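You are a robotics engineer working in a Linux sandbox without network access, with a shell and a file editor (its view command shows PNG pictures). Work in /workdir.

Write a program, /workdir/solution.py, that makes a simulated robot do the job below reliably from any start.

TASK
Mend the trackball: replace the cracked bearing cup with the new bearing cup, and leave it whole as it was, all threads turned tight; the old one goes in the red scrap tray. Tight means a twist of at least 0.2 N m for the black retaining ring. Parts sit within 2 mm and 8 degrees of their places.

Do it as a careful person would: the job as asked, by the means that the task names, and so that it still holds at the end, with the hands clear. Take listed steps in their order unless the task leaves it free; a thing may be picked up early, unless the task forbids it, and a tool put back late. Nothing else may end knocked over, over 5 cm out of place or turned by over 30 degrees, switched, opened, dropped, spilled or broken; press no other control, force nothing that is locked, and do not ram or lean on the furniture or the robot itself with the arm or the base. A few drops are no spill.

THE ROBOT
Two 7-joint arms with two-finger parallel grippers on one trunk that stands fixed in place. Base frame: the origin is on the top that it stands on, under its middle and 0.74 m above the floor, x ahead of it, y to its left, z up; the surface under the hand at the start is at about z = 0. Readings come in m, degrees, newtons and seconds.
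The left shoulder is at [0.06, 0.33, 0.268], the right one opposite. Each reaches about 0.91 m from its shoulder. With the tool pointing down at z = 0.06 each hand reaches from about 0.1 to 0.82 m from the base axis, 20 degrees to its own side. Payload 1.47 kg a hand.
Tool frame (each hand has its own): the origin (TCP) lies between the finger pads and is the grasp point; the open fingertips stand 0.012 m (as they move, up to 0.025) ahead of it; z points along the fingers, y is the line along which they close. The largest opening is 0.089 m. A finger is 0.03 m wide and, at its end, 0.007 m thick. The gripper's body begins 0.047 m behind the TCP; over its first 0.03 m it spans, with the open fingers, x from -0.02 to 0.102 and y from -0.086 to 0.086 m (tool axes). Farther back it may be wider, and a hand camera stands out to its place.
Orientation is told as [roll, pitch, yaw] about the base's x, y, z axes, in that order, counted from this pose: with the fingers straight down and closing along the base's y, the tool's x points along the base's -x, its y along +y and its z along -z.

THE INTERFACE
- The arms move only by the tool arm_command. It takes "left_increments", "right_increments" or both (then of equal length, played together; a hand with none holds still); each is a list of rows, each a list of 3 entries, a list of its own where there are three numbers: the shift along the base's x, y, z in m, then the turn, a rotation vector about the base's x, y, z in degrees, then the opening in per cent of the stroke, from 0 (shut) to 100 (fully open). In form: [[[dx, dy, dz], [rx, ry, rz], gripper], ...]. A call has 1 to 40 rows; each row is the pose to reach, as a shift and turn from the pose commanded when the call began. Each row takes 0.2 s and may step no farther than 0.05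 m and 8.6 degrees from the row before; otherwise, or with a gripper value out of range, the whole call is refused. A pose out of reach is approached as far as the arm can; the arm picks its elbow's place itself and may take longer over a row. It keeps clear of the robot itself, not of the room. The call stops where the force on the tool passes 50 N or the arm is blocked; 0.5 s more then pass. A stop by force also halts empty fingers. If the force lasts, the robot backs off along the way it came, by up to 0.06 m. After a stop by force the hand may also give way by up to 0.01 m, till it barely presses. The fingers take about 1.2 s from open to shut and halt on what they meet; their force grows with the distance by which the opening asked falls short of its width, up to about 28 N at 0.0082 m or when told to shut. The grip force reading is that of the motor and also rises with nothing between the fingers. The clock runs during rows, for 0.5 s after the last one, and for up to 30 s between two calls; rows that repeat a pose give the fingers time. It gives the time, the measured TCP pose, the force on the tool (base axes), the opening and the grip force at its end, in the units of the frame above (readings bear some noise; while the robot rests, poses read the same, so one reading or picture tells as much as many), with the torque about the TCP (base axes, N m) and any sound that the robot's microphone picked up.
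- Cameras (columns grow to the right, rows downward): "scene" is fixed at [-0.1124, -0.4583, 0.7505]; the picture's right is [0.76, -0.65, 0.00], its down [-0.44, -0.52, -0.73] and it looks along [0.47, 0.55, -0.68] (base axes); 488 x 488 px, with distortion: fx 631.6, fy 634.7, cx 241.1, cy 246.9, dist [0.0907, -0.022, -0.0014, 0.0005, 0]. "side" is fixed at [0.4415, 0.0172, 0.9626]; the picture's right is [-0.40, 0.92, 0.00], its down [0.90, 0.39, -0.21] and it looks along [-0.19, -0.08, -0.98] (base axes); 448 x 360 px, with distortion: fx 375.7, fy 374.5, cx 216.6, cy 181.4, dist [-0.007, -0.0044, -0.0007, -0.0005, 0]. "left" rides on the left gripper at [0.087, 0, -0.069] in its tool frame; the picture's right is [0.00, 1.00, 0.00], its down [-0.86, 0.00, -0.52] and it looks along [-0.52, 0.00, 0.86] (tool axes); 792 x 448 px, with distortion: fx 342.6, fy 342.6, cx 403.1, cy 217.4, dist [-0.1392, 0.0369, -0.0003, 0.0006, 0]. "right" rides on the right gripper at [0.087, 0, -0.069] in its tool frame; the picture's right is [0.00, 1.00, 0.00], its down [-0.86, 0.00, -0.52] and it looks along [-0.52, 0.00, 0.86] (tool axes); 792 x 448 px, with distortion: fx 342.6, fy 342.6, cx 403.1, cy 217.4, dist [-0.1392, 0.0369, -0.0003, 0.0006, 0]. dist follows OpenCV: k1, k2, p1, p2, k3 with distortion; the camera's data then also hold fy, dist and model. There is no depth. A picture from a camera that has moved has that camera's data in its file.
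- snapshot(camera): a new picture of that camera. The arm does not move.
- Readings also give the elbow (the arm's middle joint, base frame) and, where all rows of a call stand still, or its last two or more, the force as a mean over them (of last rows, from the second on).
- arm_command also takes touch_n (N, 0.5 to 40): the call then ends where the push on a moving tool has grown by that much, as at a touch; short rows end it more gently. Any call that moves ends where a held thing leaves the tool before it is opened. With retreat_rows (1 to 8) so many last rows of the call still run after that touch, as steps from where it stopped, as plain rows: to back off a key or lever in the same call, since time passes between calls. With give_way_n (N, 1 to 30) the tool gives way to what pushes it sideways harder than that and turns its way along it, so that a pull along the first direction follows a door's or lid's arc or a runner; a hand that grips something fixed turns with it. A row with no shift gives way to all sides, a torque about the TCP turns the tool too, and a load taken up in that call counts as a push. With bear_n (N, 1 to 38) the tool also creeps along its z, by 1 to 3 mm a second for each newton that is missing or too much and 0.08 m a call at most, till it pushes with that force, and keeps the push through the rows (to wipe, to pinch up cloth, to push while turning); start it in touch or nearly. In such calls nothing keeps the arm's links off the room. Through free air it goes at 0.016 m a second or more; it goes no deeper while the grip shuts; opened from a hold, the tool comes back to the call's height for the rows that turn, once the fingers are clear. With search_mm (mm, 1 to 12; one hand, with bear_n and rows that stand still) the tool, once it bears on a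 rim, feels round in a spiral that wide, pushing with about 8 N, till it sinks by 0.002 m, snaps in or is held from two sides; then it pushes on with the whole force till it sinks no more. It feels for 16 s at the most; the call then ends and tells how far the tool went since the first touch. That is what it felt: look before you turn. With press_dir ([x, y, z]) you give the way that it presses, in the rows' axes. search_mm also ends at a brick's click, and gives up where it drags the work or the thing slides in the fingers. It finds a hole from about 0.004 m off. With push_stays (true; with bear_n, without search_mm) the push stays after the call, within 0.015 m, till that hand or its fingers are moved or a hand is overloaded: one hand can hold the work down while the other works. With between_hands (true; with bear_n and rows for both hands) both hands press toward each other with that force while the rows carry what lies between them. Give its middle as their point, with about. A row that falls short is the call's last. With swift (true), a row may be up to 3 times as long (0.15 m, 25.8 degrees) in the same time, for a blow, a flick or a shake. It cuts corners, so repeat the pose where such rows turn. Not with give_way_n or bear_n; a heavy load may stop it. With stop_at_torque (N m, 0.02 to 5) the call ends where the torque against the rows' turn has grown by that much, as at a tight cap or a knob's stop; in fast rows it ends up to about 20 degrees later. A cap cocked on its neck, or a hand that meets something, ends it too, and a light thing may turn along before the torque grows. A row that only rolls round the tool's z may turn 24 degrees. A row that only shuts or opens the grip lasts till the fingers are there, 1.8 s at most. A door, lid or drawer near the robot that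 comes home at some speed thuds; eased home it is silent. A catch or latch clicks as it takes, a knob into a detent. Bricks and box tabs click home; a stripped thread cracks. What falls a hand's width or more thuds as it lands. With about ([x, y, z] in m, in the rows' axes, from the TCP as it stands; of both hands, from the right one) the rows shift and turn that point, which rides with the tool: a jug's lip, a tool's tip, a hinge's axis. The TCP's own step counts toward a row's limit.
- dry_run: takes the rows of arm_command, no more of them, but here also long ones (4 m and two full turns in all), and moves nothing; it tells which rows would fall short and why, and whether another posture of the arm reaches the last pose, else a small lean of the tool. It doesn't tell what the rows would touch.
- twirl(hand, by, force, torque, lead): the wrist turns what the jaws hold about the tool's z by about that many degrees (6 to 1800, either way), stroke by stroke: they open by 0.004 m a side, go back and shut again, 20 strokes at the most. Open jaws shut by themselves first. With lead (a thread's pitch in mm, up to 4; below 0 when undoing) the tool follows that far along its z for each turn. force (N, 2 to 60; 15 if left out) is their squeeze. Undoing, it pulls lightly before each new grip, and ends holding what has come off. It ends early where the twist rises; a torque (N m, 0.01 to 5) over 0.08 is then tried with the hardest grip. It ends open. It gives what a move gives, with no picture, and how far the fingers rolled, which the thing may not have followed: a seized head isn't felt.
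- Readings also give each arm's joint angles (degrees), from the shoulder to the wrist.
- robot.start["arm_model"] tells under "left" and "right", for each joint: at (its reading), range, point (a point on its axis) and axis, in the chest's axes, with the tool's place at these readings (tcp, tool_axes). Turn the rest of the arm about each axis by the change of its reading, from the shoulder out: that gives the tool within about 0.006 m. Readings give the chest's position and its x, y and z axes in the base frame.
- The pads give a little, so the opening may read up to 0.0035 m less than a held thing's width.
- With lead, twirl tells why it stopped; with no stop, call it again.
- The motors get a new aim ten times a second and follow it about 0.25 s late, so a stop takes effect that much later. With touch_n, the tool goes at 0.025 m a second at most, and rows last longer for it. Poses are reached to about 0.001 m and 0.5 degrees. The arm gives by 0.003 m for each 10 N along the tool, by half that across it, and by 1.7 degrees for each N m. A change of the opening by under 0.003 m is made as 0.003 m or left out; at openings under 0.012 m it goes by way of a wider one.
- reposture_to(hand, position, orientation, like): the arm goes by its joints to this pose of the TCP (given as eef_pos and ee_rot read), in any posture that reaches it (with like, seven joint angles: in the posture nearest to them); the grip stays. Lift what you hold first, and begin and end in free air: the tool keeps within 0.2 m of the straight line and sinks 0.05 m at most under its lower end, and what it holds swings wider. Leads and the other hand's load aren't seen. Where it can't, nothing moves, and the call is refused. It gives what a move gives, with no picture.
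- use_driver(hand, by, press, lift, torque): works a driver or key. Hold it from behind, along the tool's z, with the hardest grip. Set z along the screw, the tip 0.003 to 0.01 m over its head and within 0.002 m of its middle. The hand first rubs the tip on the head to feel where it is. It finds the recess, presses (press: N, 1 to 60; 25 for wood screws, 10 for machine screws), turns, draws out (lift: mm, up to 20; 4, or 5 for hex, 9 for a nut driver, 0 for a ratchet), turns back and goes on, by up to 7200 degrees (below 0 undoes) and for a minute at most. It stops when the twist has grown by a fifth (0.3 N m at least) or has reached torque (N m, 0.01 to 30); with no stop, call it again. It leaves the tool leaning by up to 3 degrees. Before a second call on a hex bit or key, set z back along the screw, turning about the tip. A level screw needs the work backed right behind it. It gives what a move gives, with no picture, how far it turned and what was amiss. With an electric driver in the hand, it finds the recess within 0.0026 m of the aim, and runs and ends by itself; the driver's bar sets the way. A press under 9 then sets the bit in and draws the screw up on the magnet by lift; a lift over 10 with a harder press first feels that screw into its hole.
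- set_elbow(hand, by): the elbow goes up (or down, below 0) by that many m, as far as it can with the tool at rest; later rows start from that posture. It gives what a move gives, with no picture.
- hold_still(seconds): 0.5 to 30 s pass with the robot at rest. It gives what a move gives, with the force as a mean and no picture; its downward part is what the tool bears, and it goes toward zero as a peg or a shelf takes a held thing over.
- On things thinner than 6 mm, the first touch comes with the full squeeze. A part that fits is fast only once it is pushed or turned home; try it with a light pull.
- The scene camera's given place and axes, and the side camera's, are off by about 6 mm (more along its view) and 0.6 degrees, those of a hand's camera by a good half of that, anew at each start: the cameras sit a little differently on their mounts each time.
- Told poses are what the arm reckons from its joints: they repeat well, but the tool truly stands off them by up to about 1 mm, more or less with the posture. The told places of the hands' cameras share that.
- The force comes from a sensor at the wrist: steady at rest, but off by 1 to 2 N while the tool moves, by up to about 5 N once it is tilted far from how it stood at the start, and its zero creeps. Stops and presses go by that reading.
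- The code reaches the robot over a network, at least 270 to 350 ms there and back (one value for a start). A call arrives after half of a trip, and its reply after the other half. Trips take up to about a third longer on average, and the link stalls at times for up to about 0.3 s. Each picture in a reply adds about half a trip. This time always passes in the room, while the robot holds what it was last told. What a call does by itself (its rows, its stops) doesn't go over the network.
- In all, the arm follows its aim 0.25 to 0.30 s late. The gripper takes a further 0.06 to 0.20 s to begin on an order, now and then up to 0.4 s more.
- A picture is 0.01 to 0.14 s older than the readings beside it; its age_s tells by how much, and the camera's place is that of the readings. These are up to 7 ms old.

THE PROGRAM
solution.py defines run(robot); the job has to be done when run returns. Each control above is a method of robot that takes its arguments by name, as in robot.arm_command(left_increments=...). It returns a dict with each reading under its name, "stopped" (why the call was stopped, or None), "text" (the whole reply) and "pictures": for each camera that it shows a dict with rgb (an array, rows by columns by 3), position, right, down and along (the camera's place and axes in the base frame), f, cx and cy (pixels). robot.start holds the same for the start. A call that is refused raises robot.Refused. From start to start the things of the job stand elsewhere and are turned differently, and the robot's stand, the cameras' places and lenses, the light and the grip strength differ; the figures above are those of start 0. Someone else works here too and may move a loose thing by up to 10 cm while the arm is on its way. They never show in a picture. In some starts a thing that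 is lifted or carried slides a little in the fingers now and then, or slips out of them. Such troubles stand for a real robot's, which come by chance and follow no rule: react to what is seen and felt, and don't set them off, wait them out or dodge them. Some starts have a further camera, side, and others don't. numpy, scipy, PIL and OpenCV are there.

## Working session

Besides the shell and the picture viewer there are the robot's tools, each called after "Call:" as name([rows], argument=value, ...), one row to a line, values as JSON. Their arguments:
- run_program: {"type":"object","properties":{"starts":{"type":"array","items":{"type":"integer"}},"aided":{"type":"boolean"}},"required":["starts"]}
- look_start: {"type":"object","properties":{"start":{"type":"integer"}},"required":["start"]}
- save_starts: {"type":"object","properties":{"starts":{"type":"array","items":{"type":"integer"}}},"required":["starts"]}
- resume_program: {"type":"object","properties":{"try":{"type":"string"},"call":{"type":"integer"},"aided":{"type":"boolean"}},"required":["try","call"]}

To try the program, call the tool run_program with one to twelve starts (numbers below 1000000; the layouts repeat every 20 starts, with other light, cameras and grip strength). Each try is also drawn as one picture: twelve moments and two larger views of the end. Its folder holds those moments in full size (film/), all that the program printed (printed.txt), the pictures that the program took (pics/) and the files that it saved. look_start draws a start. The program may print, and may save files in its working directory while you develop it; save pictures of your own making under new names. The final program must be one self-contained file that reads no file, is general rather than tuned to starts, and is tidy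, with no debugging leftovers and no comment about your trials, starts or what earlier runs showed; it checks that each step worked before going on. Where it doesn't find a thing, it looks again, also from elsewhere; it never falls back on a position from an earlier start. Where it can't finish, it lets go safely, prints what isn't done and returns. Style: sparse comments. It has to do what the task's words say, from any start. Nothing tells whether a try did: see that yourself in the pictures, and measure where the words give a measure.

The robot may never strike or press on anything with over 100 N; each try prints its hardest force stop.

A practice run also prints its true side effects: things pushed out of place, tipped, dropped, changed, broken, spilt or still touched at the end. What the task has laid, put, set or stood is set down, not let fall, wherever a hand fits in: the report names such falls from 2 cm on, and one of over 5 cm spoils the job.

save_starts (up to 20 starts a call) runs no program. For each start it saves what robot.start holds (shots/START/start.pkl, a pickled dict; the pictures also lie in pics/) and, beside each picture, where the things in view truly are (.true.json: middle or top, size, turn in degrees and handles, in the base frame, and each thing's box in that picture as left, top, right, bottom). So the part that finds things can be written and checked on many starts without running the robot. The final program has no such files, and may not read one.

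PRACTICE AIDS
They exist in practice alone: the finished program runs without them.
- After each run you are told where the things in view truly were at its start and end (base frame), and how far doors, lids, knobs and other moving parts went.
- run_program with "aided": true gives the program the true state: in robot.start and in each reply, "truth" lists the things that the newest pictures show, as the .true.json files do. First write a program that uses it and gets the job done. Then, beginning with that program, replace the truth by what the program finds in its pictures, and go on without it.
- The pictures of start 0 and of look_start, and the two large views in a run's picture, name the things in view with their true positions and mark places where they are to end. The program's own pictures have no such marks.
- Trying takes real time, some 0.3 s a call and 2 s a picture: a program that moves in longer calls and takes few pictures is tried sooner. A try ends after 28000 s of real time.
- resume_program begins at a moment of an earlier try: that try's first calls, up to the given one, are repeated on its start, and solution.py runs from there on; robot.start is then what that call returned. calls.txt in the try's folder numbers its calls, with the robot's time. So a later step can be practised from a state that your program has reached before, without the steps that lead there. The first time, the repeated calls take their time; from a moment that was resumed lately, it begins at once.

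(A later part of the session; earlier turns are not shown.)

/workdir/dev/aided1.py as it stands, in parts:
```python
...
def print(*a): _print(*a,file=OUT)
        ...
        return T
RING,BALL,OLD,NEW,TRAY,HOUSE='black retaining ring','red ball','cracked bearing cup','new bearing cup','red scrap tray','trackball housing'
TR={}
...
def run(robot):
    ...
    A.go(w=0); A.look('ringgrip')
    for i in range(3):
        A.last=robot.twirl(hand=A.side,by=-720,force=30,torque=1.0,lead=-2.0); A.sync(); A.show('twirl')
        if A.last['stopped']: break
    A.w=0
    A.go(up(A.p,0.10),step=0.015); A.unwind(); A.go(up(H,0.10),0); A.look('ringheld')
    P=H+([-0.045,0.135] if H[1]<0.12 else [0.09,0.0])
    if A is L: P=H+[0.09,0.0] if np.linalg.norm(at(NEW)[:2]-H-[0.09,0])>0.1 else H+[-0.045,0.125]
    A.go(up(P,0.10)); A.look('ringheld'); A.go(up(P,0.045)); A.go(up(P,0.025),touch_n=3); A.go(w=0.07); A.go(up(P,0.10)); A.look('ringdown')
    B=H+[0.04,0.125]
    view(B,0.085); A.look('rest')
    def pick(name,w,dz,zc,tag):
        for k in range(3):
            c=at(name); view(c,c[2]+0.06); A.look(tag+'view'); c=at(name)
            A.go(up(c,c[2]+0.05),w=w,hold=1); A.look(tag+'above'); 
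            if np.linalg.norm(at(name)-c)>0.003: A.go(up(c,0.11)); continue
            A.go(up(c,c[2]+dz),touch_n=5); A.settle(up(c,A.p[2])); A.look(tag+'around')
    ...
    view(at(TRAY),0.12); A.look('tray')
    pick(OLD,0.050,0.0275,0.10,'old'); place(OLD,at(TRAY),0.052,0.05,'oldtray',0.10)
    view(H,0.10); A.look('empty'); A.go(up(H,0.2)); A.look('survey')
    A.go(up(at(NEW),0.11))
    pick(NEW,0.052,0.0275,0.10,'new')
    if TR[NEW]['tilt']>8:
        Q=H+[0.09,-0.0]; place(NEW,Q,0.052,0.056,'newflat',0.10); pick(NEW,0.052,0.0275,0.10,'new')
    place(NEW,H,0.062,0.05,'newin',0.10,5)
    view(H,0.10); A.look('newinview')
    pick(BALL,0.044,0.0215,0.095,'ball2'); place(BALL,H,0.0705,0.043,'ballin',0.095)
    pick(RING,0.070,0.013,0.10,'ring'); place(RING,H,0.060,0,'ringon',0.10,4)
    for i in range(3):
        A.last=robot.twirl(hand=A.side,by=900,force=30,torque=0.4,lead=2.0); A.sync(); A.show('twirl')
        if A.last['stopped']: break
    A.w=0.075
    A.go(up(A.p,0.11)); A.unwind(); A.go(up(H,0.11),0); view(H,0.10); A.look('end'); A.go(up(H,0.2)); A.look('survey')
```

```bash
cd /workdir && grep -v '^go' runs/013_start10/out.txt | cut -c1-400; python3 - <<'E'
import pickle
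s=pickle.load(open('shots/10/start.pkl','rb'))
for k,v in s['arm_model']['right'].items(): print(k,v)
print({k:(v if k!='rgb' else v.shape) for k,v in s['pictures']['right'].items()})
print([k for k in s])
E
```

```text
PARK [0.42, 0.5, 0.4] [-43.5, -14.5, 15.1, 103.2, 3.7, 90.8, 151.2] [0.0519, 0.303, 0.5641]
 yaw 0
   0.17  ok  arm arm arm arm arm
   0.2  ok  ok  arm arm arm arm
   0.245  ok  ok  ok  ok  ok  ok 
   0.285  ok  ok  ok  ok  ok  ok 
 yaw -40
   0.17  ok  arm arm arm arm arm
   0.2  ok  ok  arm arm arm arm
   0.245  ok  ok  ok  ok  ok  ok 
   0.285  ok  ok  ok  ok  ok  ok 
 yaw -80
   0.17  ok  arm arm arm arm arm
   0.2  ok  ok  arm arm arm arm
   0.245  ok  ok  ok  ok  ok  ok 
   0.285  ok  ok  ok  ok  ok  ok 
PARK [0.3, 0.66, 0.4] [-55.4, -12.0, 1.1, 101.4, 0.3, 90.5, 155.6] [0.0549, 0.322, 0.566]
 yaw 0
   0.17  ok  arm arm arm arm arm
   0.2  ok  ok  arm arm arm arm
   0.245  ok  ok  ok  ok  ok  ok 
   0.285  ok  ok  ok  ok  ok  ok 
 yaw -40
   0.17  ok  arm arm arm arm arm
   0.2  ok  ok  arm arm arm arm
   0.245  ok  ok  ok  ok  ok  ok 
   0.285  ok  ok  ok  ok  ok  ok 
 yaw -80
   0.17  ok  arm arm arm arm arm
   0.2  ok  ok  arm arm arm arm
   0.245  ok  ok  ok  ok  ok  ok 
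   0.285  ok  ok  ok  ok  ok  ok 
PARK [0.06, 0.75, 0.4] [-69.5, -9.9, -18.2, 98.7, -2.8, 91.0, 152.4] [0.0441, 0.334, 0.5652]
 yaw 0
   0.17  ok  ok  arm arm arm arm
   0.2  ok  ok  arm arm arm arm
   0.245  ok  ok  ok  ok  ok  ok 
   0.285  ok  ok  ok  ok  ok  ok 
 yaw -40
   0.17  ok  arm arm arm arm arm
   0.2  ok  ok  arm arm arm arm
   0.245  ok  ok  ok  ok  ok  arm
   0.285  ok  ok  ok  ok  ok  ok 
 yaw -80
   0.17  ok  ok  arm arm arm arm
   0.2  ok  ok  arm arm arm arm
   0.245  ok  ok  ok  ok  arm arm
   0.285  ok  ok  ok  ok  ok  ok 
PARK [0.5, 0.6, 0.45] [-39.0, 15.3, 10.0, 60.4, -2.7, 104.5, 159.9] [0.1648, 0.4029, 0.5369]
 yaw 0
   0.17  ok  arm arm arm arm arm
   0.2  ok  ok  arm arm arm arm
   0.245  ok  ok  ok  ok  ok  ok 
   0.285  ok  ok  ok  ok  ok  ok 
 yaw -40
   0.17  ok  arm arm arm arm arm
   0.2  ok  ok  arm arm arm arm
   0.245  ok  ok  ok  ok  ok  ok 
   0.285  ok  ok  ok  ok  ok  ok 
 yaw -80
   0.17  ok  arm arm arm arm arm
   0.2  ok  ok  arm arm arm arm
   0.245  ok  ok  ok  ok  ok  ok 
   0.285  ok  ok  ok  ok  ok  ok 
every row is in reach
at [20.67, 20.12, 20.34, 80.69, -6.96, 80.41, -138.97]
range [[-175.0, 175.0], [-116.0, 118.0], [-175.0, 175.0], [-3.0, 181.0], [-175.0, 175.0], [-95.0, 178.0], [-175.0, 175.0]]
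point [[0.06, -0.33, 0.0], [0.06, -0.33, 0.0], [0.1543, -0.2944, 0.2751], [0.1911, -0.261, 0.2582], [0.4617, -0.038, 0.2771], [0.4617, -0.038, 0.2771], [0.519, 0.0119, 0.1801]]
axis [[0.0, 0.0, 1.0], [-0.353, 0.9356, 0.0], [0.3219, 0.1214, 0.939], [-0.6364, 0.762, 0.1196], [0.7438, 0.6473, -0.1664], [-0.6564, 0.7544, 0.0001], [0.0, 0.0001, -1.0]]
slides [False, False, False, False, False, False, False]
tcp [0.519, 0.0119, 0.0303]
tool_axes [[-1.0, 0.0, 0.0], [0.0, 1.0, 0.0001], [0.0, 0.0001, -1.0]]
{'position': array([0.432 , 0.0118, 0.3677]), 'right': array([-5.0e-04,  1.0e+00, -1.2e-03]), 'down': array([0.8561, 0.001 , 0.5167]), 'along': array([ 5.167e-01, -8.000e-04, -8.561e-01]), 'f': 342.6, 'cx': 403.1, 'cy': 217.4, 'fy': 342.6, 'dist': array([-0.1392,  0.0369, -0.0003,  0.0006,  0.    ]), 'model': 'radial', 'age_s': 0.015, 'rgb': (448, 792, 3)}
['stopped', 'text', 'time_s', 'left_eef_pos', 'left_ee_rot', 'left_contact_force', 'left_moment', 'left_width', 'left_grip_force', 'left_joint angles', 'left_elbow', 'right_eef_pos', 'right_ee_rot', 'right_contact_force', 'right_moment', 'right_width', 'right_grip_force', 'right_joint angles', 'right_elbow', 'chest position', 'chest axes', 'pictures', 'arm_model']
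```

```bash
cd /workdir && cat > dev/data.py <<'E'
import json,cv2,numpy as np,glob
RUNS=['010_start6','012_start17','012_start14','012_start9','012_start7','012_start10','012_start12','010_start7','010_start10']
def load(run):
    out=[]
    for e in json.load(open(f'/workdir/runs/{run}/log.json')):
        p={k:(np.array(v) if isinstance(v,list) else v) for k,v in e['cam'].items()}
        p['rgb']=cv2.imread(f'/workdir/runs/{run}/{e["name"]}.png')[:,:,::-1].copy()
        e['pic']=p; out.append(e)
    return out
E
python3 - <<'E'
import sys; sys.path.insert(0,'dev')
from data import *
ims=[]
for run,idx in (('012_start9',(7,13,22)),('012_start17',(47,31,29))):
    D=load(run)
    for i in idx:
        im=D[i]['pic']['rgb'][30:250,293:513,::-1].astype(np.float32)/255
        im=(im**0.6*255).astype(np.uint8)
        ims.append(cv2.resize(im,None,fx=2.4,fy=2.4,interpolation=cv2.INTER_CUBIC))
cv2.imwrite('v/a.png',np.vstack([np.hstack(ims[:3]),np.hstack(ims[3:])]))
print(D[7]['truth']['black retaining ring'],D[7]['truth']['trackball housing'])
E
```

```text
{'name': 'black retaining ring', 'centre': [0.295, 0.0, 0.043], 'size': [0.058, 0.058, 0.026], 'yaw': -90.0, 'tilt': 0, 'foot_top_z': [0.03, 0.056]} {'name': 'trackball housing', 'centre': [0.295, 0.0, 0.024], 'size': [0.112, 0.096, 0.027], 'yaw': -90.0, 'tilt': 0, 'foot_top_z': [0.01, 0.037]}
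```

View /workdir/v/a.png

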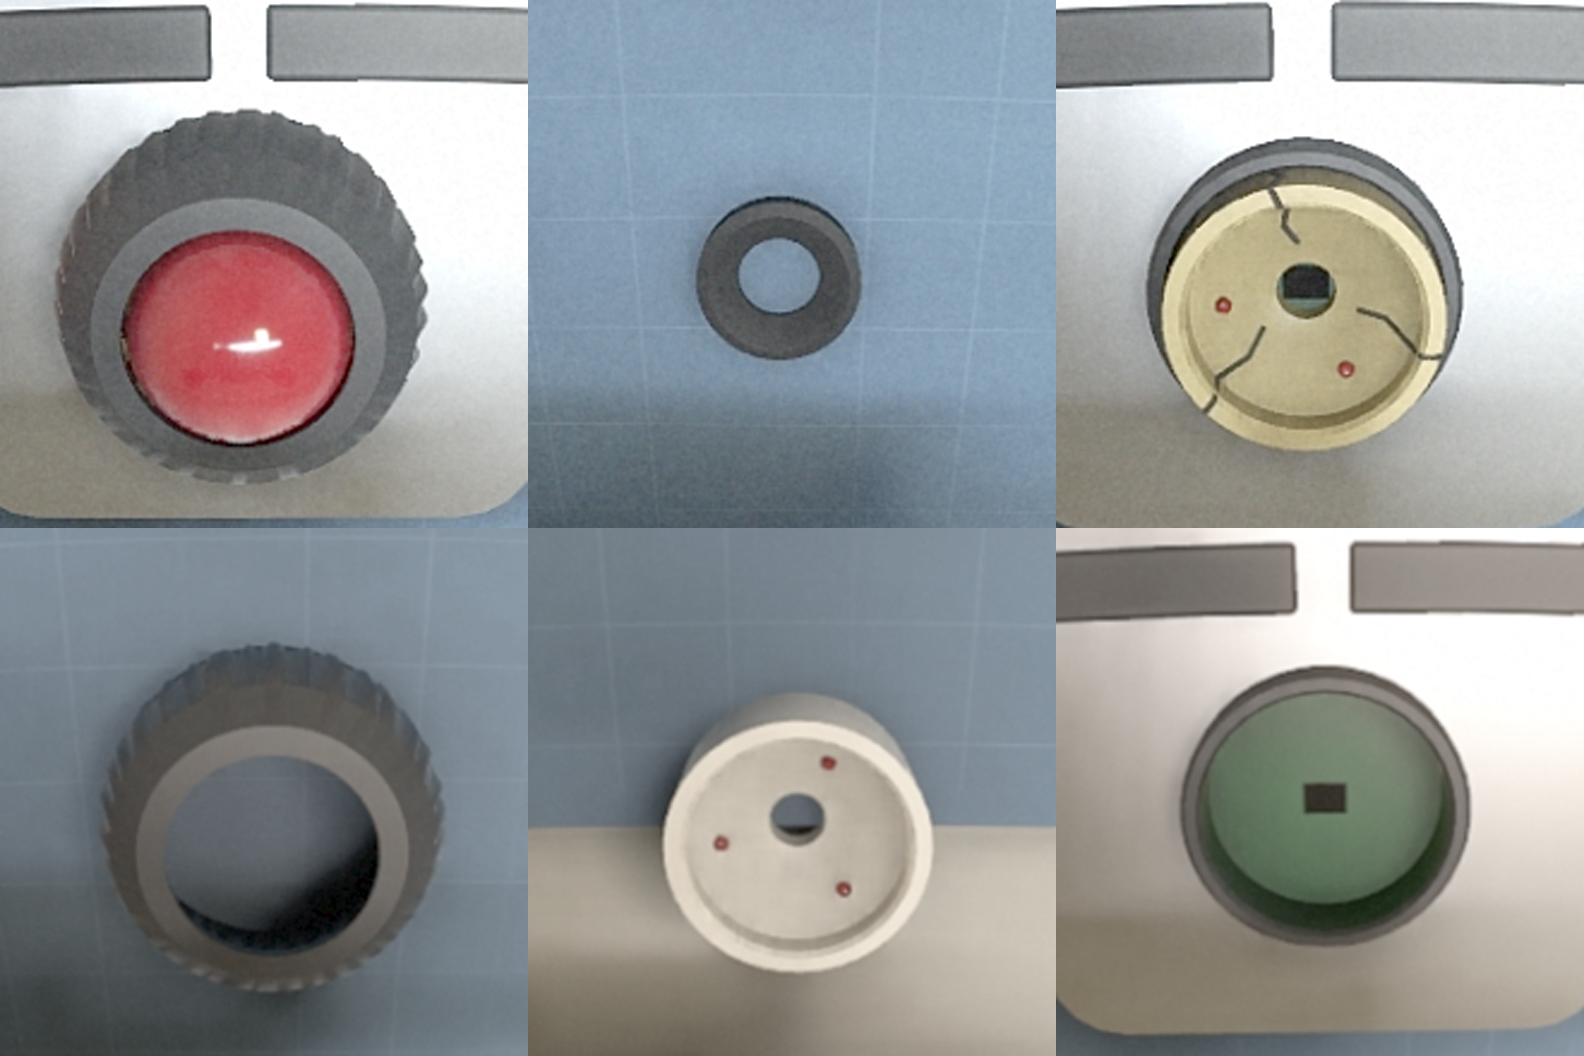

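```bash
cd /workdir && cat > dev/geo.py <<'E'
import sys; sys.path.insert(0,'/workdir/dev')
from data import *
from scipy.spatial.transform import Rotation as Rot
from scipy.optimize import least_squares
from scipy.ndimage import map_coordinates
class View:
    def __init__(s,pic,mount=np.zeros(6)):
        s.pic=pic; s.aim(mount)
        rgb=cv2.GaussianBlur(pic['rgb'].astype(np.float32),(0,0),0.8)
        r,g,b=cv2.split(rgb); t=r+g+b+30
        s.F=cv2.merge([np.sqrt(t/765),(r-g)/t,(b-r)/t])
    def aim(s,m):
        p=s.pic; A=np.column_stack([p['right'],p['down'],p['along']])
        s.eye=p['position']+A@m[:3]; s.A=A@Rot.from_rotvec(m[3:]).as_matrix()
    def project(s,P):
        q=(P-s.eye)@s.A; z=np.maximum(q[...,2],1e-3); x,y=q[...,0]/z,q[...,1]/z
        k1,k2,p1,p2,k3=s.pic['dist']; r2=x*x+y*y; k=1+r2*(k1+r2*(k2+r2*k3))
        return np.stack([s.pic['cx']+s.pic['f']*(x*k+2*p1*x*y+p2*(r2+2*x*x)),s.pic['cy']+s.pic['fy']*(y*k+p1*(r2+2*y*y)+2*p2*x*y)],-1)
    def sample(s,uv):
        return np.stack([map_coordinates(s.F[...,k],[uv[...,1],uv[...,0]],order=1,mode='nearest') for k in range(3)],-1)
def circle(v,c,r,h,half,n=60,sphere=False):
    d=v.eye-c; D=np.linalg.norm(d)
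    ax=d/D if sphere else np.array([0,0,1.])
    if sphere: h=r*r/D; r=r*np.sqrt(1-r*r/D/D); u=np.array([0,0,-1.])
    else: u=d
    u=u-ax*(u@ax); u/=np.linalg.norm(u); w=np.cross(ax,u)
    a=np.linspace(-np.pi,np.pi,n,endpoint=False) if half==0 else np.linspace(-1.2,1.2,n//2)+(half<0)*np.pi
    return c+h*ax+r*(np.cos(a)[:,None]*u+np.sin(a)[:,None]*w), -np.sin(a)[:,None]*u+np.cos(a)[:,None]*w
def edges(v,c,r,h,half,wt,reach,sphere=False):
    P,T=circle(v,c,r,h,half,sphere=sphere); uv=v.project(P); t=v.project(P+1e-4*T)-uv
    n=np.stack([t[:,1],-t[:,0]],-1); n/=np.linalg.norm(n,axis=1)[:,None]
    n*=np.sign(((v.project(circle(v,c,r*1.01,h,half,sphere=sphere)[0])-uv)*n).sum(1))[:,None]
    s=np.arange(-reach-1,reach+1.01,0.25)
    f=v.sample(uv[:,None]+s[None,:,None]*n[:,None]); g=f[:,:-8]-f[:,8:]
    g=np.linalg.norm(g*[1,2,2],axis=-1) if wt is None else g@np.array(wt,float)
    k=g.argmax(1); ok=(k>0)&(k<g.shape[1]-1)&(g.max(1)>0.015)&(uv[:,1]>5)&(uv[:,1]<440)
    k=np.clip(k,1,g.shape[1]-2); i=np.arange(len(k)); a,b,cc=g[i,k-1],g[i,k],g[i,k+1]
    off=s[4:-4][k]+0.25*0.5*(a-cc)/np.minimum(a-2*b+cc,-1e-9)
    return uv+off[:,None]*n,n,ok
RING,BALL,OLD,NEW,HOUSE='black retaining ring','red ball','cracked bearing cup','new bearing cup','trackball housing'
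G={ # name: r,h,half,wt
 'ball':[0.017,0,0,(0,1,0)],
 'r_in':[0.0175,0.013,0,(-1,0,0)],'r_top':[0.0222,0.013,0,(1,0,0)],'r_foot':[0.0285,-0.013,1,(-1,0,-1)],'r_sh':[0.0285,0.004,-1,(-1,0,-1)],
 'c_out':[0.021,0.0105,0,(1,0,-1)],'c_in':[0.018,0.0105,0,(-1,0,0)],'c_hole':[0.0045,-0.007,0,(-1,0,1)],'c_foot':[0.021,-0.0105,1,(0,0,-1)],
 's_in':[0.007,0.0,0,(1,0,2)],'s_top':[0.0125,0.004,-1,(-1,0,-2)],'s_foot':[0.0125,0.0,1,(-1,0,-2)],
 'k_foot':[0.0245,-0.007,1,(-1,0,0)],'k_top':[0.0245,0,-1,(-1,0,0)],'k_in':[0.0218,0,-1,(-1,0,0)]}
def obs(D):
    H=np.array(D[1]['truth'][HOUSE]['centre']); H[2]=0
    for e in D:
        T=e['truth']; tag=e['tag']
        if tag=='cal': yield e,'H0',H+[0,0,0.043],['r_in','r_top','r_foot','r_sh']
        if tag=='ballview': yield e,'H1',H+[0,0,0.049],['ball']; yield e,'H1',H+[0,0,0.037],['k_foot']
        if tag in('oldview','newinview'): yield e,'H1',H+[0,0,0.0345],['c_out','c_in','c_hole']; yield e,'H1',H+[0,0,0.037],['k_foot']
        if tag=='empty': yield e,'H1',H+[0,0,0.037],['k_foot','k_top','k_in']
        if tag in('rest','ringdown'): yield e,'S',H+[0.04,0.125,0.01],['s_in','s_top','s_foot']
        if tag in('ballrestdone','ball2view','ball2above'): yield e,'S',H+[0.04,0.125,0.029],['ball']
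        if tag in('newview','newabove') and T[NEW]['tilt']==0 and int(e['name'][1:3])<35: yield e,'N',np.r_[T[NEW]['centre'][:2],0.0205],['c_out','c_in','c_hole','c_foot']
        if tag in('ringview','ringdown') and RING in T: yield e,'P',np.r_[T[RING]['centre'][:2],0.023],['r_top','r_foot','r_sh']
if __name__=='__main__':
    runs=RUNS[:7]; O=[]
    for ri,run in enumerate(runs):
        D=load(run)
        for e,key,c,names in obs(D): O.append((ri,View(e['pic']),key,c,names,e['name']))
    keys=['H0','H1','S','N','P']; names=list(G)
    M=np.zeros((len(runs),6)); X=np.zeros((len(runs),5,2)); Gp=np.array([G[n][:2] for n in names],float); G0=Gp.copy()
    def run_res(ri,m,x,Gp,E):
        out=[]
        for (r_,v,key,c,ns,_),Es in zip(O,E):
            if r_!=ri: continue
            v.aim(m); cc=c+np.r_[x[keys.index(key)],0]
            for n,(tg,nr,ok) in zip(ns,Es):
                r,h=Gp[names.index(n)]
                out.append((((v.project(circle(v,cc,r,h,G[n][2],sphere=n=='ball')[0])-tg)*nr).sum(1))*ok)
        return out
    # coarse mount by ball
    for it,reach in enumerate((14,8,4,3,2,2,2)):
        E=[]
        for ri,v,key,c,ns,_ in O:
            v.aim(M[ri]); cc=c+np.r_[X[ri,keys.index(key)],0]
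            Es=[]
            for n in ns:
                tg,nr,ok=edges(v,cc,*Gp[names.index(n)],G[n][2],G[n][3],reach,n=='ball')
                if it<2 and n not in('ball','r_foot','r_sh','s_top','s_foot'): ok=ok&False
                Es.append((tg,nr,ok))
            E.append(Es)
        for ri in range(len(runs)):
            f=lambda p: np.concatenate(run_res(ri,p[:6],p[6:].reshape(5,2),Gp,E)+[p[:3]/0.003,p[3:6]/0.006,p[6:]/0.0004])
            p=least_squares(f,np.r_[M[ri],X[ri].ravel()],loss='soft_l1',f_scale=0.5,x_scale=1e-3,max_nfev=8).x
            M[ri],X[ri]=p[:6],p[6:].reshape(5,2)
        if it>=2:
            for k,n in enumerate(names):
                def f(p):
                    out=[]
                    for (ri,v,key,c,ns,_),Es in zip(O,E):
                        if n not in ns: continue
                        v.aim(M[ri]); tg,nr,ok=Es[ns.index(n)]
                        out.append(((v.project(circle(v,c+np.r_[X[ri,keys.index(key)],0],p[0],p[1],G[n][2],sphere=n=='ball')[0])-tg)*nr).sum(1)[ok])
                    return np.concatenate(out+[(p-G0[k])/0.002])
                s=least_squares(f,Gp[k],loss='soft_l1',f_scale=0.5,x_scale=1e-3); Gp[k]=s.x
                if n in('r_top','c_out'): Gp[k,1]=G0[k,1]
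                if it==6: print(n,np.round(s.x*1000,2),'med',np.round(np.median(abs(s.fun)),2),len(s.fun))
    for ri,run in enumerate(runs): print(run,np.round(M[ri,:3]*1000,1),np.round(np.degrees(M[ri,3:]),2),np.round(X[ri]*1000,1).tolist())
    np.save('/workdir/dev/mounts.npy',M)
E
time python3 dev/geo.py
```

```text
ball [16.39  0.  ] med 0.6 958
r_in [16.85 13.16] med 0.26 2052
r_top [21.22 12.78] med 0.25 1743
r_foot [ 29.05 -10.73] med 0.4 1466
r_sh [26.69  7.09] med 0.48 1113
c_out [21.31 10.61] med 0.39 925
c_in [18.17  8.91] med 0.5 853
c_hole [ 4.68 -5.23] med 0.4 1024
c_foot [21.46 -8.36] med 0.27 242
s_in [7.03 0.54] med 0.55 553
s_top [13.12  5.38] med 0.36 302
s_foot [10.83 -2.07] med 0.59 269
k_foot [25.11 -5.62] med 0.26 520
k_top [25.39 -1.84] med 0.27 152
k_in [18.56 10.38] med 0.62 120
010_start6 [-0.9  0.6  5.9] [-0.22  0.27 -0.  ] [[0.0, -0.3], [0.1, -0.2], [0.7, -0.2], [0.0, 0.0], [0.6, -0.8]]
012_start17 [-0.5  2.8 -1. ] [0.19 0.1  0.15] [[-0.1, 0.7], [0.0, 0.5], [0.2, 0.7], [0.1, 0.9], [-0.1, 0.7]]
012_start14 [-1.8 -0.  -0.6] [-0.31 -0.23  0.12] [[-0.3, 0.4], [-0.5, 0.6], [0.3, 0.4], [-0.3, 0.5], [0.1, -0.0]]
012_start9 [2.4 1.9 7.4] [ 0.52 -0.1   0.2 ] [[0.9, -0.4], [0.8, -0.1], [1.5, -0.4], [0.7, -0.3], [0.5, 0.2]]
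012_start7 [-0.1 -5.1  6. ] [ 0.44 -0.07  0.09] [[-1.0, -0.2], [-1.0, -0.0], [-0.5, -0.1], [-1.1, 0.3], [-1.1, 0.1]]
012_start10 [  0.8  -7.  -23.7] [-4.16 -0.   -0.02] [[0.0, -0.0], [0.0, 0.0], [0.0, 0.0], [0.0, 0.0], [0.0, 0.0]]
012_start12 [  0.    2.2 -13.8] [-0.17 -0.47 -0.45] [[0.1, 0.1], [0.0, 0.0], [0.0, 0.0], [0.0, 0.0], [0.0, 0.0]]
real	1m50.262s
user	2m8.447s
sys	0m1.454s
```

```bash
cd /workdir && cat > dev/ov.py <<'E'
from geo import *
M=np.load('/workdir/dev/mounts.npy')
Gf={'ball':[17,0],'r_in':[16.85,13],'r_top':[21.2,13],'r_foot':[29,-10.7],'r_sh':[26.7,7],'c_out':[21,10.5],'c_in':[18.2,10.5],'c_hole':[4.7,-5.2],'c_foot':[21,-10.5],'s_in':[7,0.5],'s_top':[13,5],'s_foot':[12.5,0],'k_foot':[25,-7],'k_top':[25,0],'k_in':[22,0]}
ri=int(sys.argv[1]); D=load(RUNS[ri]); ims={}
for e,key,c,ns in obs(D):
    v=View(e['pic'],M[ri]); S=3
    if e['name'] not in ims:
        uv=v.project(c); x0,y0=int(uv[0]-88),int(max(0,uv[1]-88))
        im=(255*(e['pic']['rgb'][y0:y0+176,x0:x0+176,::-1]/255.)**0.6).astype(np.uint8)
        ims[e['name']]=(cv2.resize(im,None,fx=S,fy=S,interpolation=cv2.INTER_CUBIC),x0,y0)
    im,x0,y0=ims[e['name']]
    for n in ns:
        for p in v.project(circle(v,c,Gf[n][0]/1000,Gf[n][1]/1000,G[n][2],sphere=n=='ball')[0]):
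            cv2.circle(im,(int(round((p[0]-x0+.5)*S-.5)),int(round((p[1]-y0+.5)*S-.5))),1,(0,255,0),-1)
L=[v[0] for k,v in ims.items() if any(t in k for t in sys.argv[2:])][:9]
while len(L)%3: L.append(L[0]*0)
cv2.imwrite('/workdir/v/a.png',np.vstack([np.hstack(L[i:i+3]) for i in range(0,len(L),3)]))
E
cd dev && python3 ov.py 1 k07 k13 k14 k22 k29 k31 k40 k47 k08
```

```text
(no output)
```

View /workdir/v/a.png

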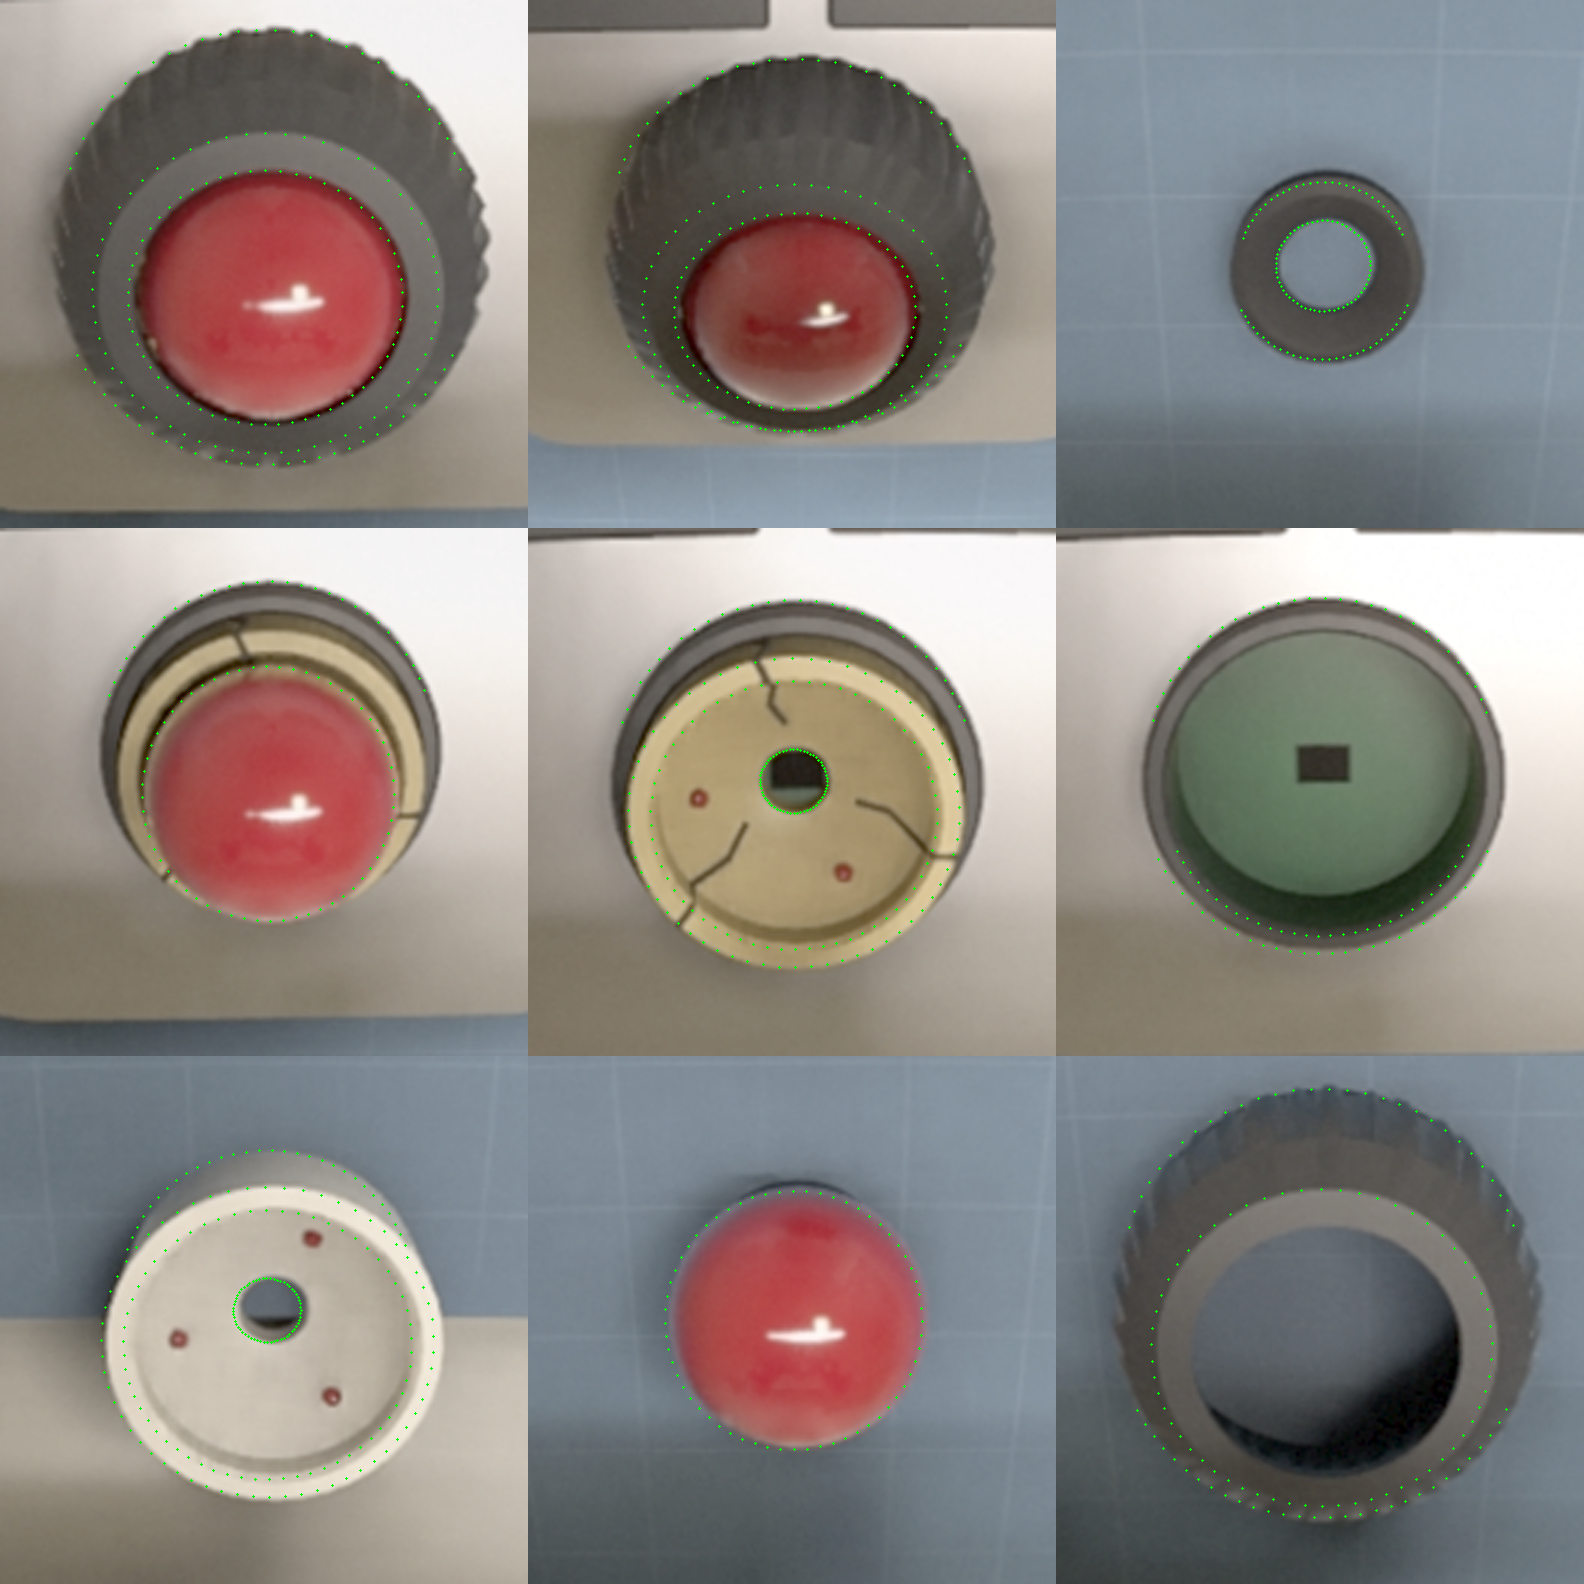

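```bash
cd /workdir && cat > dev/vision.py <<'E'
from collections import namedtuple

import cv2
import numpy as np
from scipy.ndimage import map_coordinates, maximum_filter
from scipy.optimize import least_squares
from scipy.spatial.transform import Rotation

UP = np.array([0.0, 0.0, 1.0])

# A round part is known by the arcs of its outline: radius, height over its middle, the side
# that shows, and how (brightness, red, blue) rise from outside to inside.
Arc = namedtuple('Arc', 'radius height side contrast')
Pose = namedtuple('Pose', 'centre axis quality')
ALL, NEAR, FAR, GLOBE = 'all', 'near', 'far', 'globe'
RING_ARCS = (Arc(0.0168, 0.013, ALL, (-1, 1, 1)), Arc(0.0212, 0.013, ALL, (2, 0, 0)),
             Arc(0.029, -0.0107, NEAR, (-1, 0, -1)), Arc(0.0267, 0.007, FAR, (-1, 0, -1)))
BALL_ARCS = (Arc(0.0164, 0.0, GLOBE, (0, 1, 0)),)
CUP_ARCS = (Arc(0.021, 0.0105, ALL, (1, 0, -0.5)), Arc(0.0182, 0.0105, ALL, (-2, 0, 0)),
            Arc(0.0047, -0.0055, ALL, (-1, 0, 1)), Arc(0.021, -0.0105, NEAR, (0.5, 0, -1)))
REST_ARCS = (Arc(0.007, 0.0, ALL, (1, 0, 1)), Arc(0.0135, 0.003, ALL, (-1, 0, -1)))
COLLAR_ARCS = (Arc(0.0246, -0.007, NEAR, (-1, 0, 0)), Arc(0.0246, 0.0, FAR, (-1, 0, 0)))


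def unit(v):
    return v / np.linalg.norm(v, axis=-1, keepdims=True)


def leaning(tilt):
    return Rotation.from_rotvec([tilt[0], tilt[1], 0.0]).apply(UP)


class View:
    def __init__(self, picture, mount, gains=1.0):
        self.picture = picture
        self.aim(mount)
        r, g, b = cv2.split(cv2.GaussianBlur((picture['rgb'] * gains).astype(np.float32), (0, 0), 0.8))
        total = r + g + b + 30
        self.colours = cv2.merge([np.sqrt(total / 765), (r - g) / total, (b - r) / total])

    def aim(self, mount):
        told = np.column_stack([self.picture[k] for k in ('right', 'down', 'along')])
        self.eye = np.asarray(self.picture['position']) + told @ mount[:3]
        self.axes = told @ Rotation.from_rotvec(mount[3:]).as_matrix()

    def project(self, points):
        p = self.picture
        q = (points - self.eye) @ self.axes
        x, y = (np.clip(q[..., k] / np.maximum(q[..., 2], 1e-3), -2, 2) for k in (0, 1))
        k1, k2, p1, p2, k3 = p['dist']
        r2 = x * x + y * y
        radial = 1 + r2 * (k1 + r2 * (k2 + r2 * k3))
        return np.stack([p['cx'] + p['f'] * (x * radial + 2 * p1 * x * y + p2 * (r2 + 2 * x * x)),
                         p['cy'] + p['fy'] * (y * radial + p1 * (r2 + 2 * y * y) + 2 * p2 * x * y)], -1)

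    def sample(self, pixels):
        flat = pixels.reshape(-1, pixels.shape[-2], 2).astype(np.float32)
        chunks = [cv2.remap(self.colours, flat[k:k + 30000], None, cv2.INTER_LINEAR, borderValue=(np.nan,) * 3)
                  for k in range(0, len(flat), 30000)]
        return np.concatenate(chunks).reshape(pixels.shape[:-1] + (3,))

    def at(self, points):
        return self.sample(self.project(points))

    def outline(self, arc, centre, axis, count):
        """Points along an arc and their outward directions, for one centre or many."""
        toward = unit(self.eye - centre)
        if arc.side == GLOBE:
            axis, toward = toward, -self.axes[:, 1]
        first = unit(toward - axis * np.sum(toward * axis, -1, keepdims=True))
        second = np.cross(axis, first)
        if arc.side in (NEAR, FAR):
            angles = np.linspace(-1.2, 1.2, count // 2) + np.pi * (arc.side == FAR)
        else:
            angles = np.arange(count) * 2 * np.pi / count
        outward = np.cos(angles)[:, None] * first[..., None, :] + np.sin(angles)[:, None] * second[..., None, :]
        return (centre + arc.height * axis)[..., None, :] + arc.radius * outward, outward

    def match(self, arcs, centres, axis, gap, count=20):
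        """How well the outline shows round each of the centres, from -1 to 1."""
        scores = []
        for arc in arcs:
            points, outward = self.outline(arc, centres, axis, count)
            step = (self.at(points - gap * outward) - self.at(points + gap * outward)) @ np.array(arc.contrast, 'f')
            scores.append(np.nan_to_num(np.tanh(step / 0.06)))
        return np.concatenate(scores, -1).mean(-1)

    def edges(self, arc, pose, reach):
        """The strongest edge across each point of an arc: pixel, normal and whether it is clear."""
        points, outward = self.outline(arc, pose.centre, pose.axis, 60)
        pixels = self.project(points)
        normal = unit(np.gradient(pixels, axis=0))[:, ::-1] * [1, -1]
        normal *= np.sign(np.sum((self.project(points + 1e-4 * outward) - pixels) * normal, -1))[:, None]
        offsets = np.arange(-reach - 1, reach + 1.1, 0.2)
        profile = self.sample(pixels[:, None] + offsets[:, None] * normal[:, None]) @ np.array(arc.contrast, 'f')
        step = np.nan_to_num(profile[:, :-10] - profile[:, 10:])
        best = step.argmax(1)
        clear = (step.max(1) > 0.015) & (best > 0) & (best < step.shape[1] - 1)
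        return pixels + offsets[5 + best, None] * normal, normal, clear

    def misfit(self, arcs, pose, found):
        return np.concatenate([
            np.sum((self.project(self.outline(arc, pose.centre, pose.axis, 60)[0]) - pixels) * normal, -1)[clear]
            for arc, (pixels, normal, clear) in zip(arcs, found)])

    def search(self, arcs, around, reach, step, tilts=((0, 0),), allowed=None, count=1):
        """The best matches on a level grid round a point."""
        dx, dy = (np.arange(-r, r + 1e-9, step) for r in np.broadcast_to(reach, 2))
        grid = np.stack(np.meshgrid(dx, dy, [0.0], indexing='ij'), -1)[:, :, 0] + around
        usable = np.isfinite(self.at(grid)[..., 0]) & (True if allowed is None else allowed(grid))
        scores = np.full((len(tilts),) + usable.shape, -1.0)
        if usable.any():
            for score, tilt in zip(scores, tilts):
                score[usable] = self.match(arcs, grid[usable], leaning(tilt), max(0.75 * step, 0.0008))
        best = scores.max(0)
        peaks = np.argwhere((best == maximum_filter(best, int(0.03 / step))) & usable)
        peaks = sorted(map(tuple, peaks), key=lambda peak: -best[peak])[:count]
        return [Pose(grid[peak], leaning(tilts[scores[:, peak[0], peak[1]].argmax()]), best[peak]) for peak in peaks]

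    def refine(self, arcs, pose, rise=1e-5, lean=1e-5):
        """Fit a pose to the edges; its height and tilt may differ by about rise and lean."""
        home = np.r_[pose.centre, np.arcsin([-pose.axis[1], pose.axis[0]])]
        slack = np.array([0.01, 0.01, rise, lean, lean])
        change = np.zeros(5)

        def posed(change):
            values = home + change * slack
            return Pose(values[:3], leaning(values[3:]), 0.0)

        for reach in (5, 3, 2, 2):
            found = [self.edges(arc, posed(change), reach) for arc in arcs]
            change = least_squares(lambda c: np.r_[self.misfit(arcs, posed(c), found), c], change,
                                   loss='cauchy', f_scale=0.3 * reach, max_nfev=10).x
        hits = np.sum(np.abs(self.misfit(arcs, posed(change), found)) < 1.0)
        return posed(change)._replace(quality=hits / sum(len(clear) for _, _, clear in found))


def calibrate(views, arcs, poses):
    """The camera's error on its mount, from views of one upright part of known height."""
    slack = np.r_[0.003, 0.003, 0.005, [0.006] * 3, 0.05, 0.05]
    found = [[view.edges(arc, pose, 2) for arc in arcs] for view, pose in zip(views, poses)]
    start = np.mean([pose.centre for pose in poses], 0)
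    start[2] = 0.043

    def errors(change):
        values = change * slack
        pose = Pose(start + np.r_[values[6:], 0], UP, 0.0)
        for view in views:
            view.aim(values[:6])
        return np.concatenate([view.misfit(arcs, pose, f) for view, f in zip(views, found)] + [2 * change])

    change = least_squares(errors, np.zeros(8)).x
    change = least_squares(errors, change, loss='cauchy', f_scale=0.6).x
    return (change * slack)[:6], start + np.r_[(change * slack)[6:], 0], np.median(np.abs(errors(change)))
E
cat > dev/t_cal.py <<'E'
from data import *; from vision import *
import time,sys,pickle
RING,BALL,OLD,NEW,HOUSE='black retaining ring','red ball','cracked bearing cup','new bearing cup','trackball housing'
MM={}
for run in RUNS:
    D=load(run); H=np.array(D[0]['truth'][RING]['centre'])
    cal=[e for e in D if e['tag']=='cal']
    if len(cal)<7: continue
    views=[View(e['pic'],np.zeros(6)) for e in cal]; poses=[]
    t=time.time()
    for v in views:
        c=max((v.search(RING_ARCS,H+[0,0,dz],0.012,0.001)[0] for dz in (-0.006,0,0.006)),key=lambda p:p.quality)
        p=v.refine(RING_ARCS,c,rise=0.005); poses.append(p)
    print(run,'q',[round(p.quality,2) for p in poses],'z',[round(p.centre[2]*1000-43,1) for p in poses])
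    for sel in (range(7),(0,3,5),(0,2,3,5),(0,4,5)):
        m,c,med=calibrate([views[i] for i in sel],RING_ARCS,[poses[i] for i in sel])
        print('   ',np.round(m[:3]*1000,1),np.round(np.degrees(m[3:]),2),'Herr',np.round((c-H)[:2]*1000,2),round(med,2))
        if len(sel)==7: MM[run]=m
    print(time.time()-t)
pickle.dump(MM,open('mounts.pkl','wb'))
E
cd dev && python3 t_cal.py
```

```text
010_start6 q [np.float64(0.93), np.float64(0.73), np.float64(0.97), np.float64(0.85), np.float64(0.87), np.float64(0.86), np.float64(0.49)] z [np.float64(4.0), np.float64(4.6), np.float64(4.1), np.float64(4.7), np.float64(4.9), np.float64(5.2), np.float64(4.6)]
    [-0.8  0.3  6.2] [-0.33  0.2   0.12] Herr [ 0.02 -0.33] 0.31
    [-0.4  0.   6.7] [-0.58  0.    0.  ] Herr [ 0.1  -0.42] 0.3
    [-1.2  1.9 12. ] [-0.04  0.29  0.01] Herr [-0.04 -0.34] 0.77
    [-2.2  2.4 17.4] [0.02 0.03 0.02] Herr [-0.71 -1.75] 0.81
4.375566005706787
012_start17 q [np.float64(0.95), np.float64(0.79), np.float64(0.96), np.float64(0.89), np.float64(0.89), np.float64(0.84), np.float64(0.5)] z [np.float64(-2.2), np.float64(-1.5), np.float64(-2.5), np.float64(-2.0), np.float64(-2.0), np.float64(-1.6), np.float64(-1.9)]
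    [-0.5  2.7 -0.8] [0.14 0.04 0.36] Herr [-0.07  0.64] 0.3
    [-1.3  8.  -1.2] [1.67 0.01 1.46] Herr [-0.24  0.59] 0.44
    [-2.4 14.2 -0.5] [3.37 0.01 2.37] Herr [-0.48  0.48] 0.62
    [-7.7 16.1 -1.5] [4.43 1.64 0.  ] Herr [-3.14 -1.67] 0.83
4.5644755363464355
012_start14 q [np.float64(0.89), np.float64(0.64), np.float64(0.96), np.float64(0.83), np.float64(0.87), np.float64(0.76), np.float64(0.21)] z [np.float64(-1.5), np.float64(-1.2), np.float64(-1.3), np.float64(-0.3), np.float64(-0.5), np.float64(-0.5), np.float64(0.3)]
    [-1.7 -0.  -0.3] [-0.3  -0.26  0.05] Herr [-0.27  0.37] 0.33
    [-2.9  0.3 -0.9] [-0.3  -0.01 -0.  ] Herr [-0.26  0.35] 0.43
    [-3.4  0.3 -1.9] [-0.4   0.03  0.01] Herr [-0.48  0.5 ] 0.38
    [-4.5 -1.2 -2.1] [-0.42  0.03  0.02] Herr [-2.43  0.65] 0.6
4.482085943222046
012_start9 q [np.float64(0.94), np.float64(0.82), np.float64(0.98), np.float64(0.83), np.float64(0.85), np.float64(0.76), np.float64(0.51)] z [np.float64(5.9), np.float64(6.6), np.float64(5.5), np.float64(5.8), np.float64(6.0), np.float64(6.0), np.float64(6.3)]
    [2.4 1.5 7.5] [ 0.38 -0.06  0.12] Herr [ 0.87 -0.39] 0.33
    [ 4.1  4.1 14.5] [1.33 0.05 0.02] Herr [ 0.62 -0.46] 0.91
    [ 8.   7.  22.2] [ 2.38 -0.85 -0.  ] Herr [ 0.74 -0.81] 1.11
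    [ 2.6  8.5 29.8] [ 2.93 -0.6  -0.01] Herr [ 0.44 -7.54] 1.14
5.1432294845581055
012_start7 q [np.float64(0.93), np.float64(0.75), np.float64(0.95), np.float64(0.79), np.float64(0.84), np.float64(0.78), np.float64(0.48)] z [np.float64(9.0), np.float64(9.8), np.float64(8.9), np.float64(9.0), np.float64(9.1), np.float64(9.1), np.float64(10.1)]
    [-0.  -6.   6.8] [ 0.2  -0.06  0.  ] Herr [-0.97 -0.14] 0.27
    [  0.2 -12.3  13.4] [ 0.1  -0.14 -0.03] Herr [-0.53 -0.09] 0.57
    [  0.1 -20.4  20.6] [-0.84 -0.06 -0.02] Herr [-0.48  0.09] 1.48
    [ 11.7 -22.1  28.8] [-0.08 -0.02 -0.01] Herr [ 2.44 11.68] 1.09
5.112677335739136
012_start12 q [np.float64(0.91), np.float64(0.74), np.float64(0.96), np.float64(0.83), np.float64(0.88), np.float64(0.83), np.float64(0.51)] z [np.float64(-0.4), np.float64(0.2), np.float64(-0.5), np.float64(-0.0), np.float64(0.1), np.float64(0.3), np.float64(0.5)]
    [-0.6 -2.6 -1.2] [-0.21 -0.44 -0.07] Herr [0.1  0.07] 0.28
    [-1.2 -2.8 -2.5] [-0.01 -0.74 -0.01] Herr [-0.34 -0.79] 0.42
    [-2.9 -6.9 -4.8] [-0.98 -0.02 -0.01] Herr [0.84 2.12] 0.54
    [ 2.  -7.3 -4.5] [-0.13 -0.64 -0.01] Herr [-0.02  5.47] 0.6
3.5503053665161133
010_start7 q [np.float64(0.94), np.float64(0.92), np.float64(0.98), np.float64(0.94), np.float64(0.93), np.float64(0.84), np.float64(0.49)] z [np.float64(-1.9), np.float64(-1.4), np.float64(-1.8), np.float64(-1.5), np.float64(-1.2), np.float64(-1.2), np.float64(-1.2)]
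    [-2.   1.5 -0.5] [-0.12 -0.03 -0.05] Herr [-0.07  0.45] 0.29
    [-6.5  6.  -0.5] [1.22 1.6  0.01] Herr [-0.54  1.8 ] 0.36
    [-9.3  9.3 -0.2] [2.06 2.16 0.  ] Herr [-0.21  0.75] 0.42
    [-3.1 14.1  2.8] [3.2  0.01 6.99] Herr [2.18 6.59] 0.6
3.5022854804992676
010_start10 q [np.float64(0.95), np.float64(0.86), np.float64(0.96), np.float64(0.81), np.float64(0.87), np.float64(0.83), np.float64(0.52)] z [np.float64(0.9), np.float64(2.3), np.float64(1.1), np.float64(1.5), np.float64(1.5), np.float64(1.5), np.float64(2.0)]
    [ 0.3 -1.4  0.8] [ 0.1  -0.02  0.31] Herr [-0.66 -0.5 ] 0.28
    [-0.6 -2.   0.5] [0.02 0.46 0.02] Herr [-0.86 -0.41] 0.25
    [ 0.  -2.   0.1] [-0.05  0.19  0.03] Herr [-0.75 -0.51] 0.34
    [-0.7 -1.8  0. ] [0.01 0.52 0.02] Herr [-0.76 -0.36] 0.23
3.0609092712402344
```

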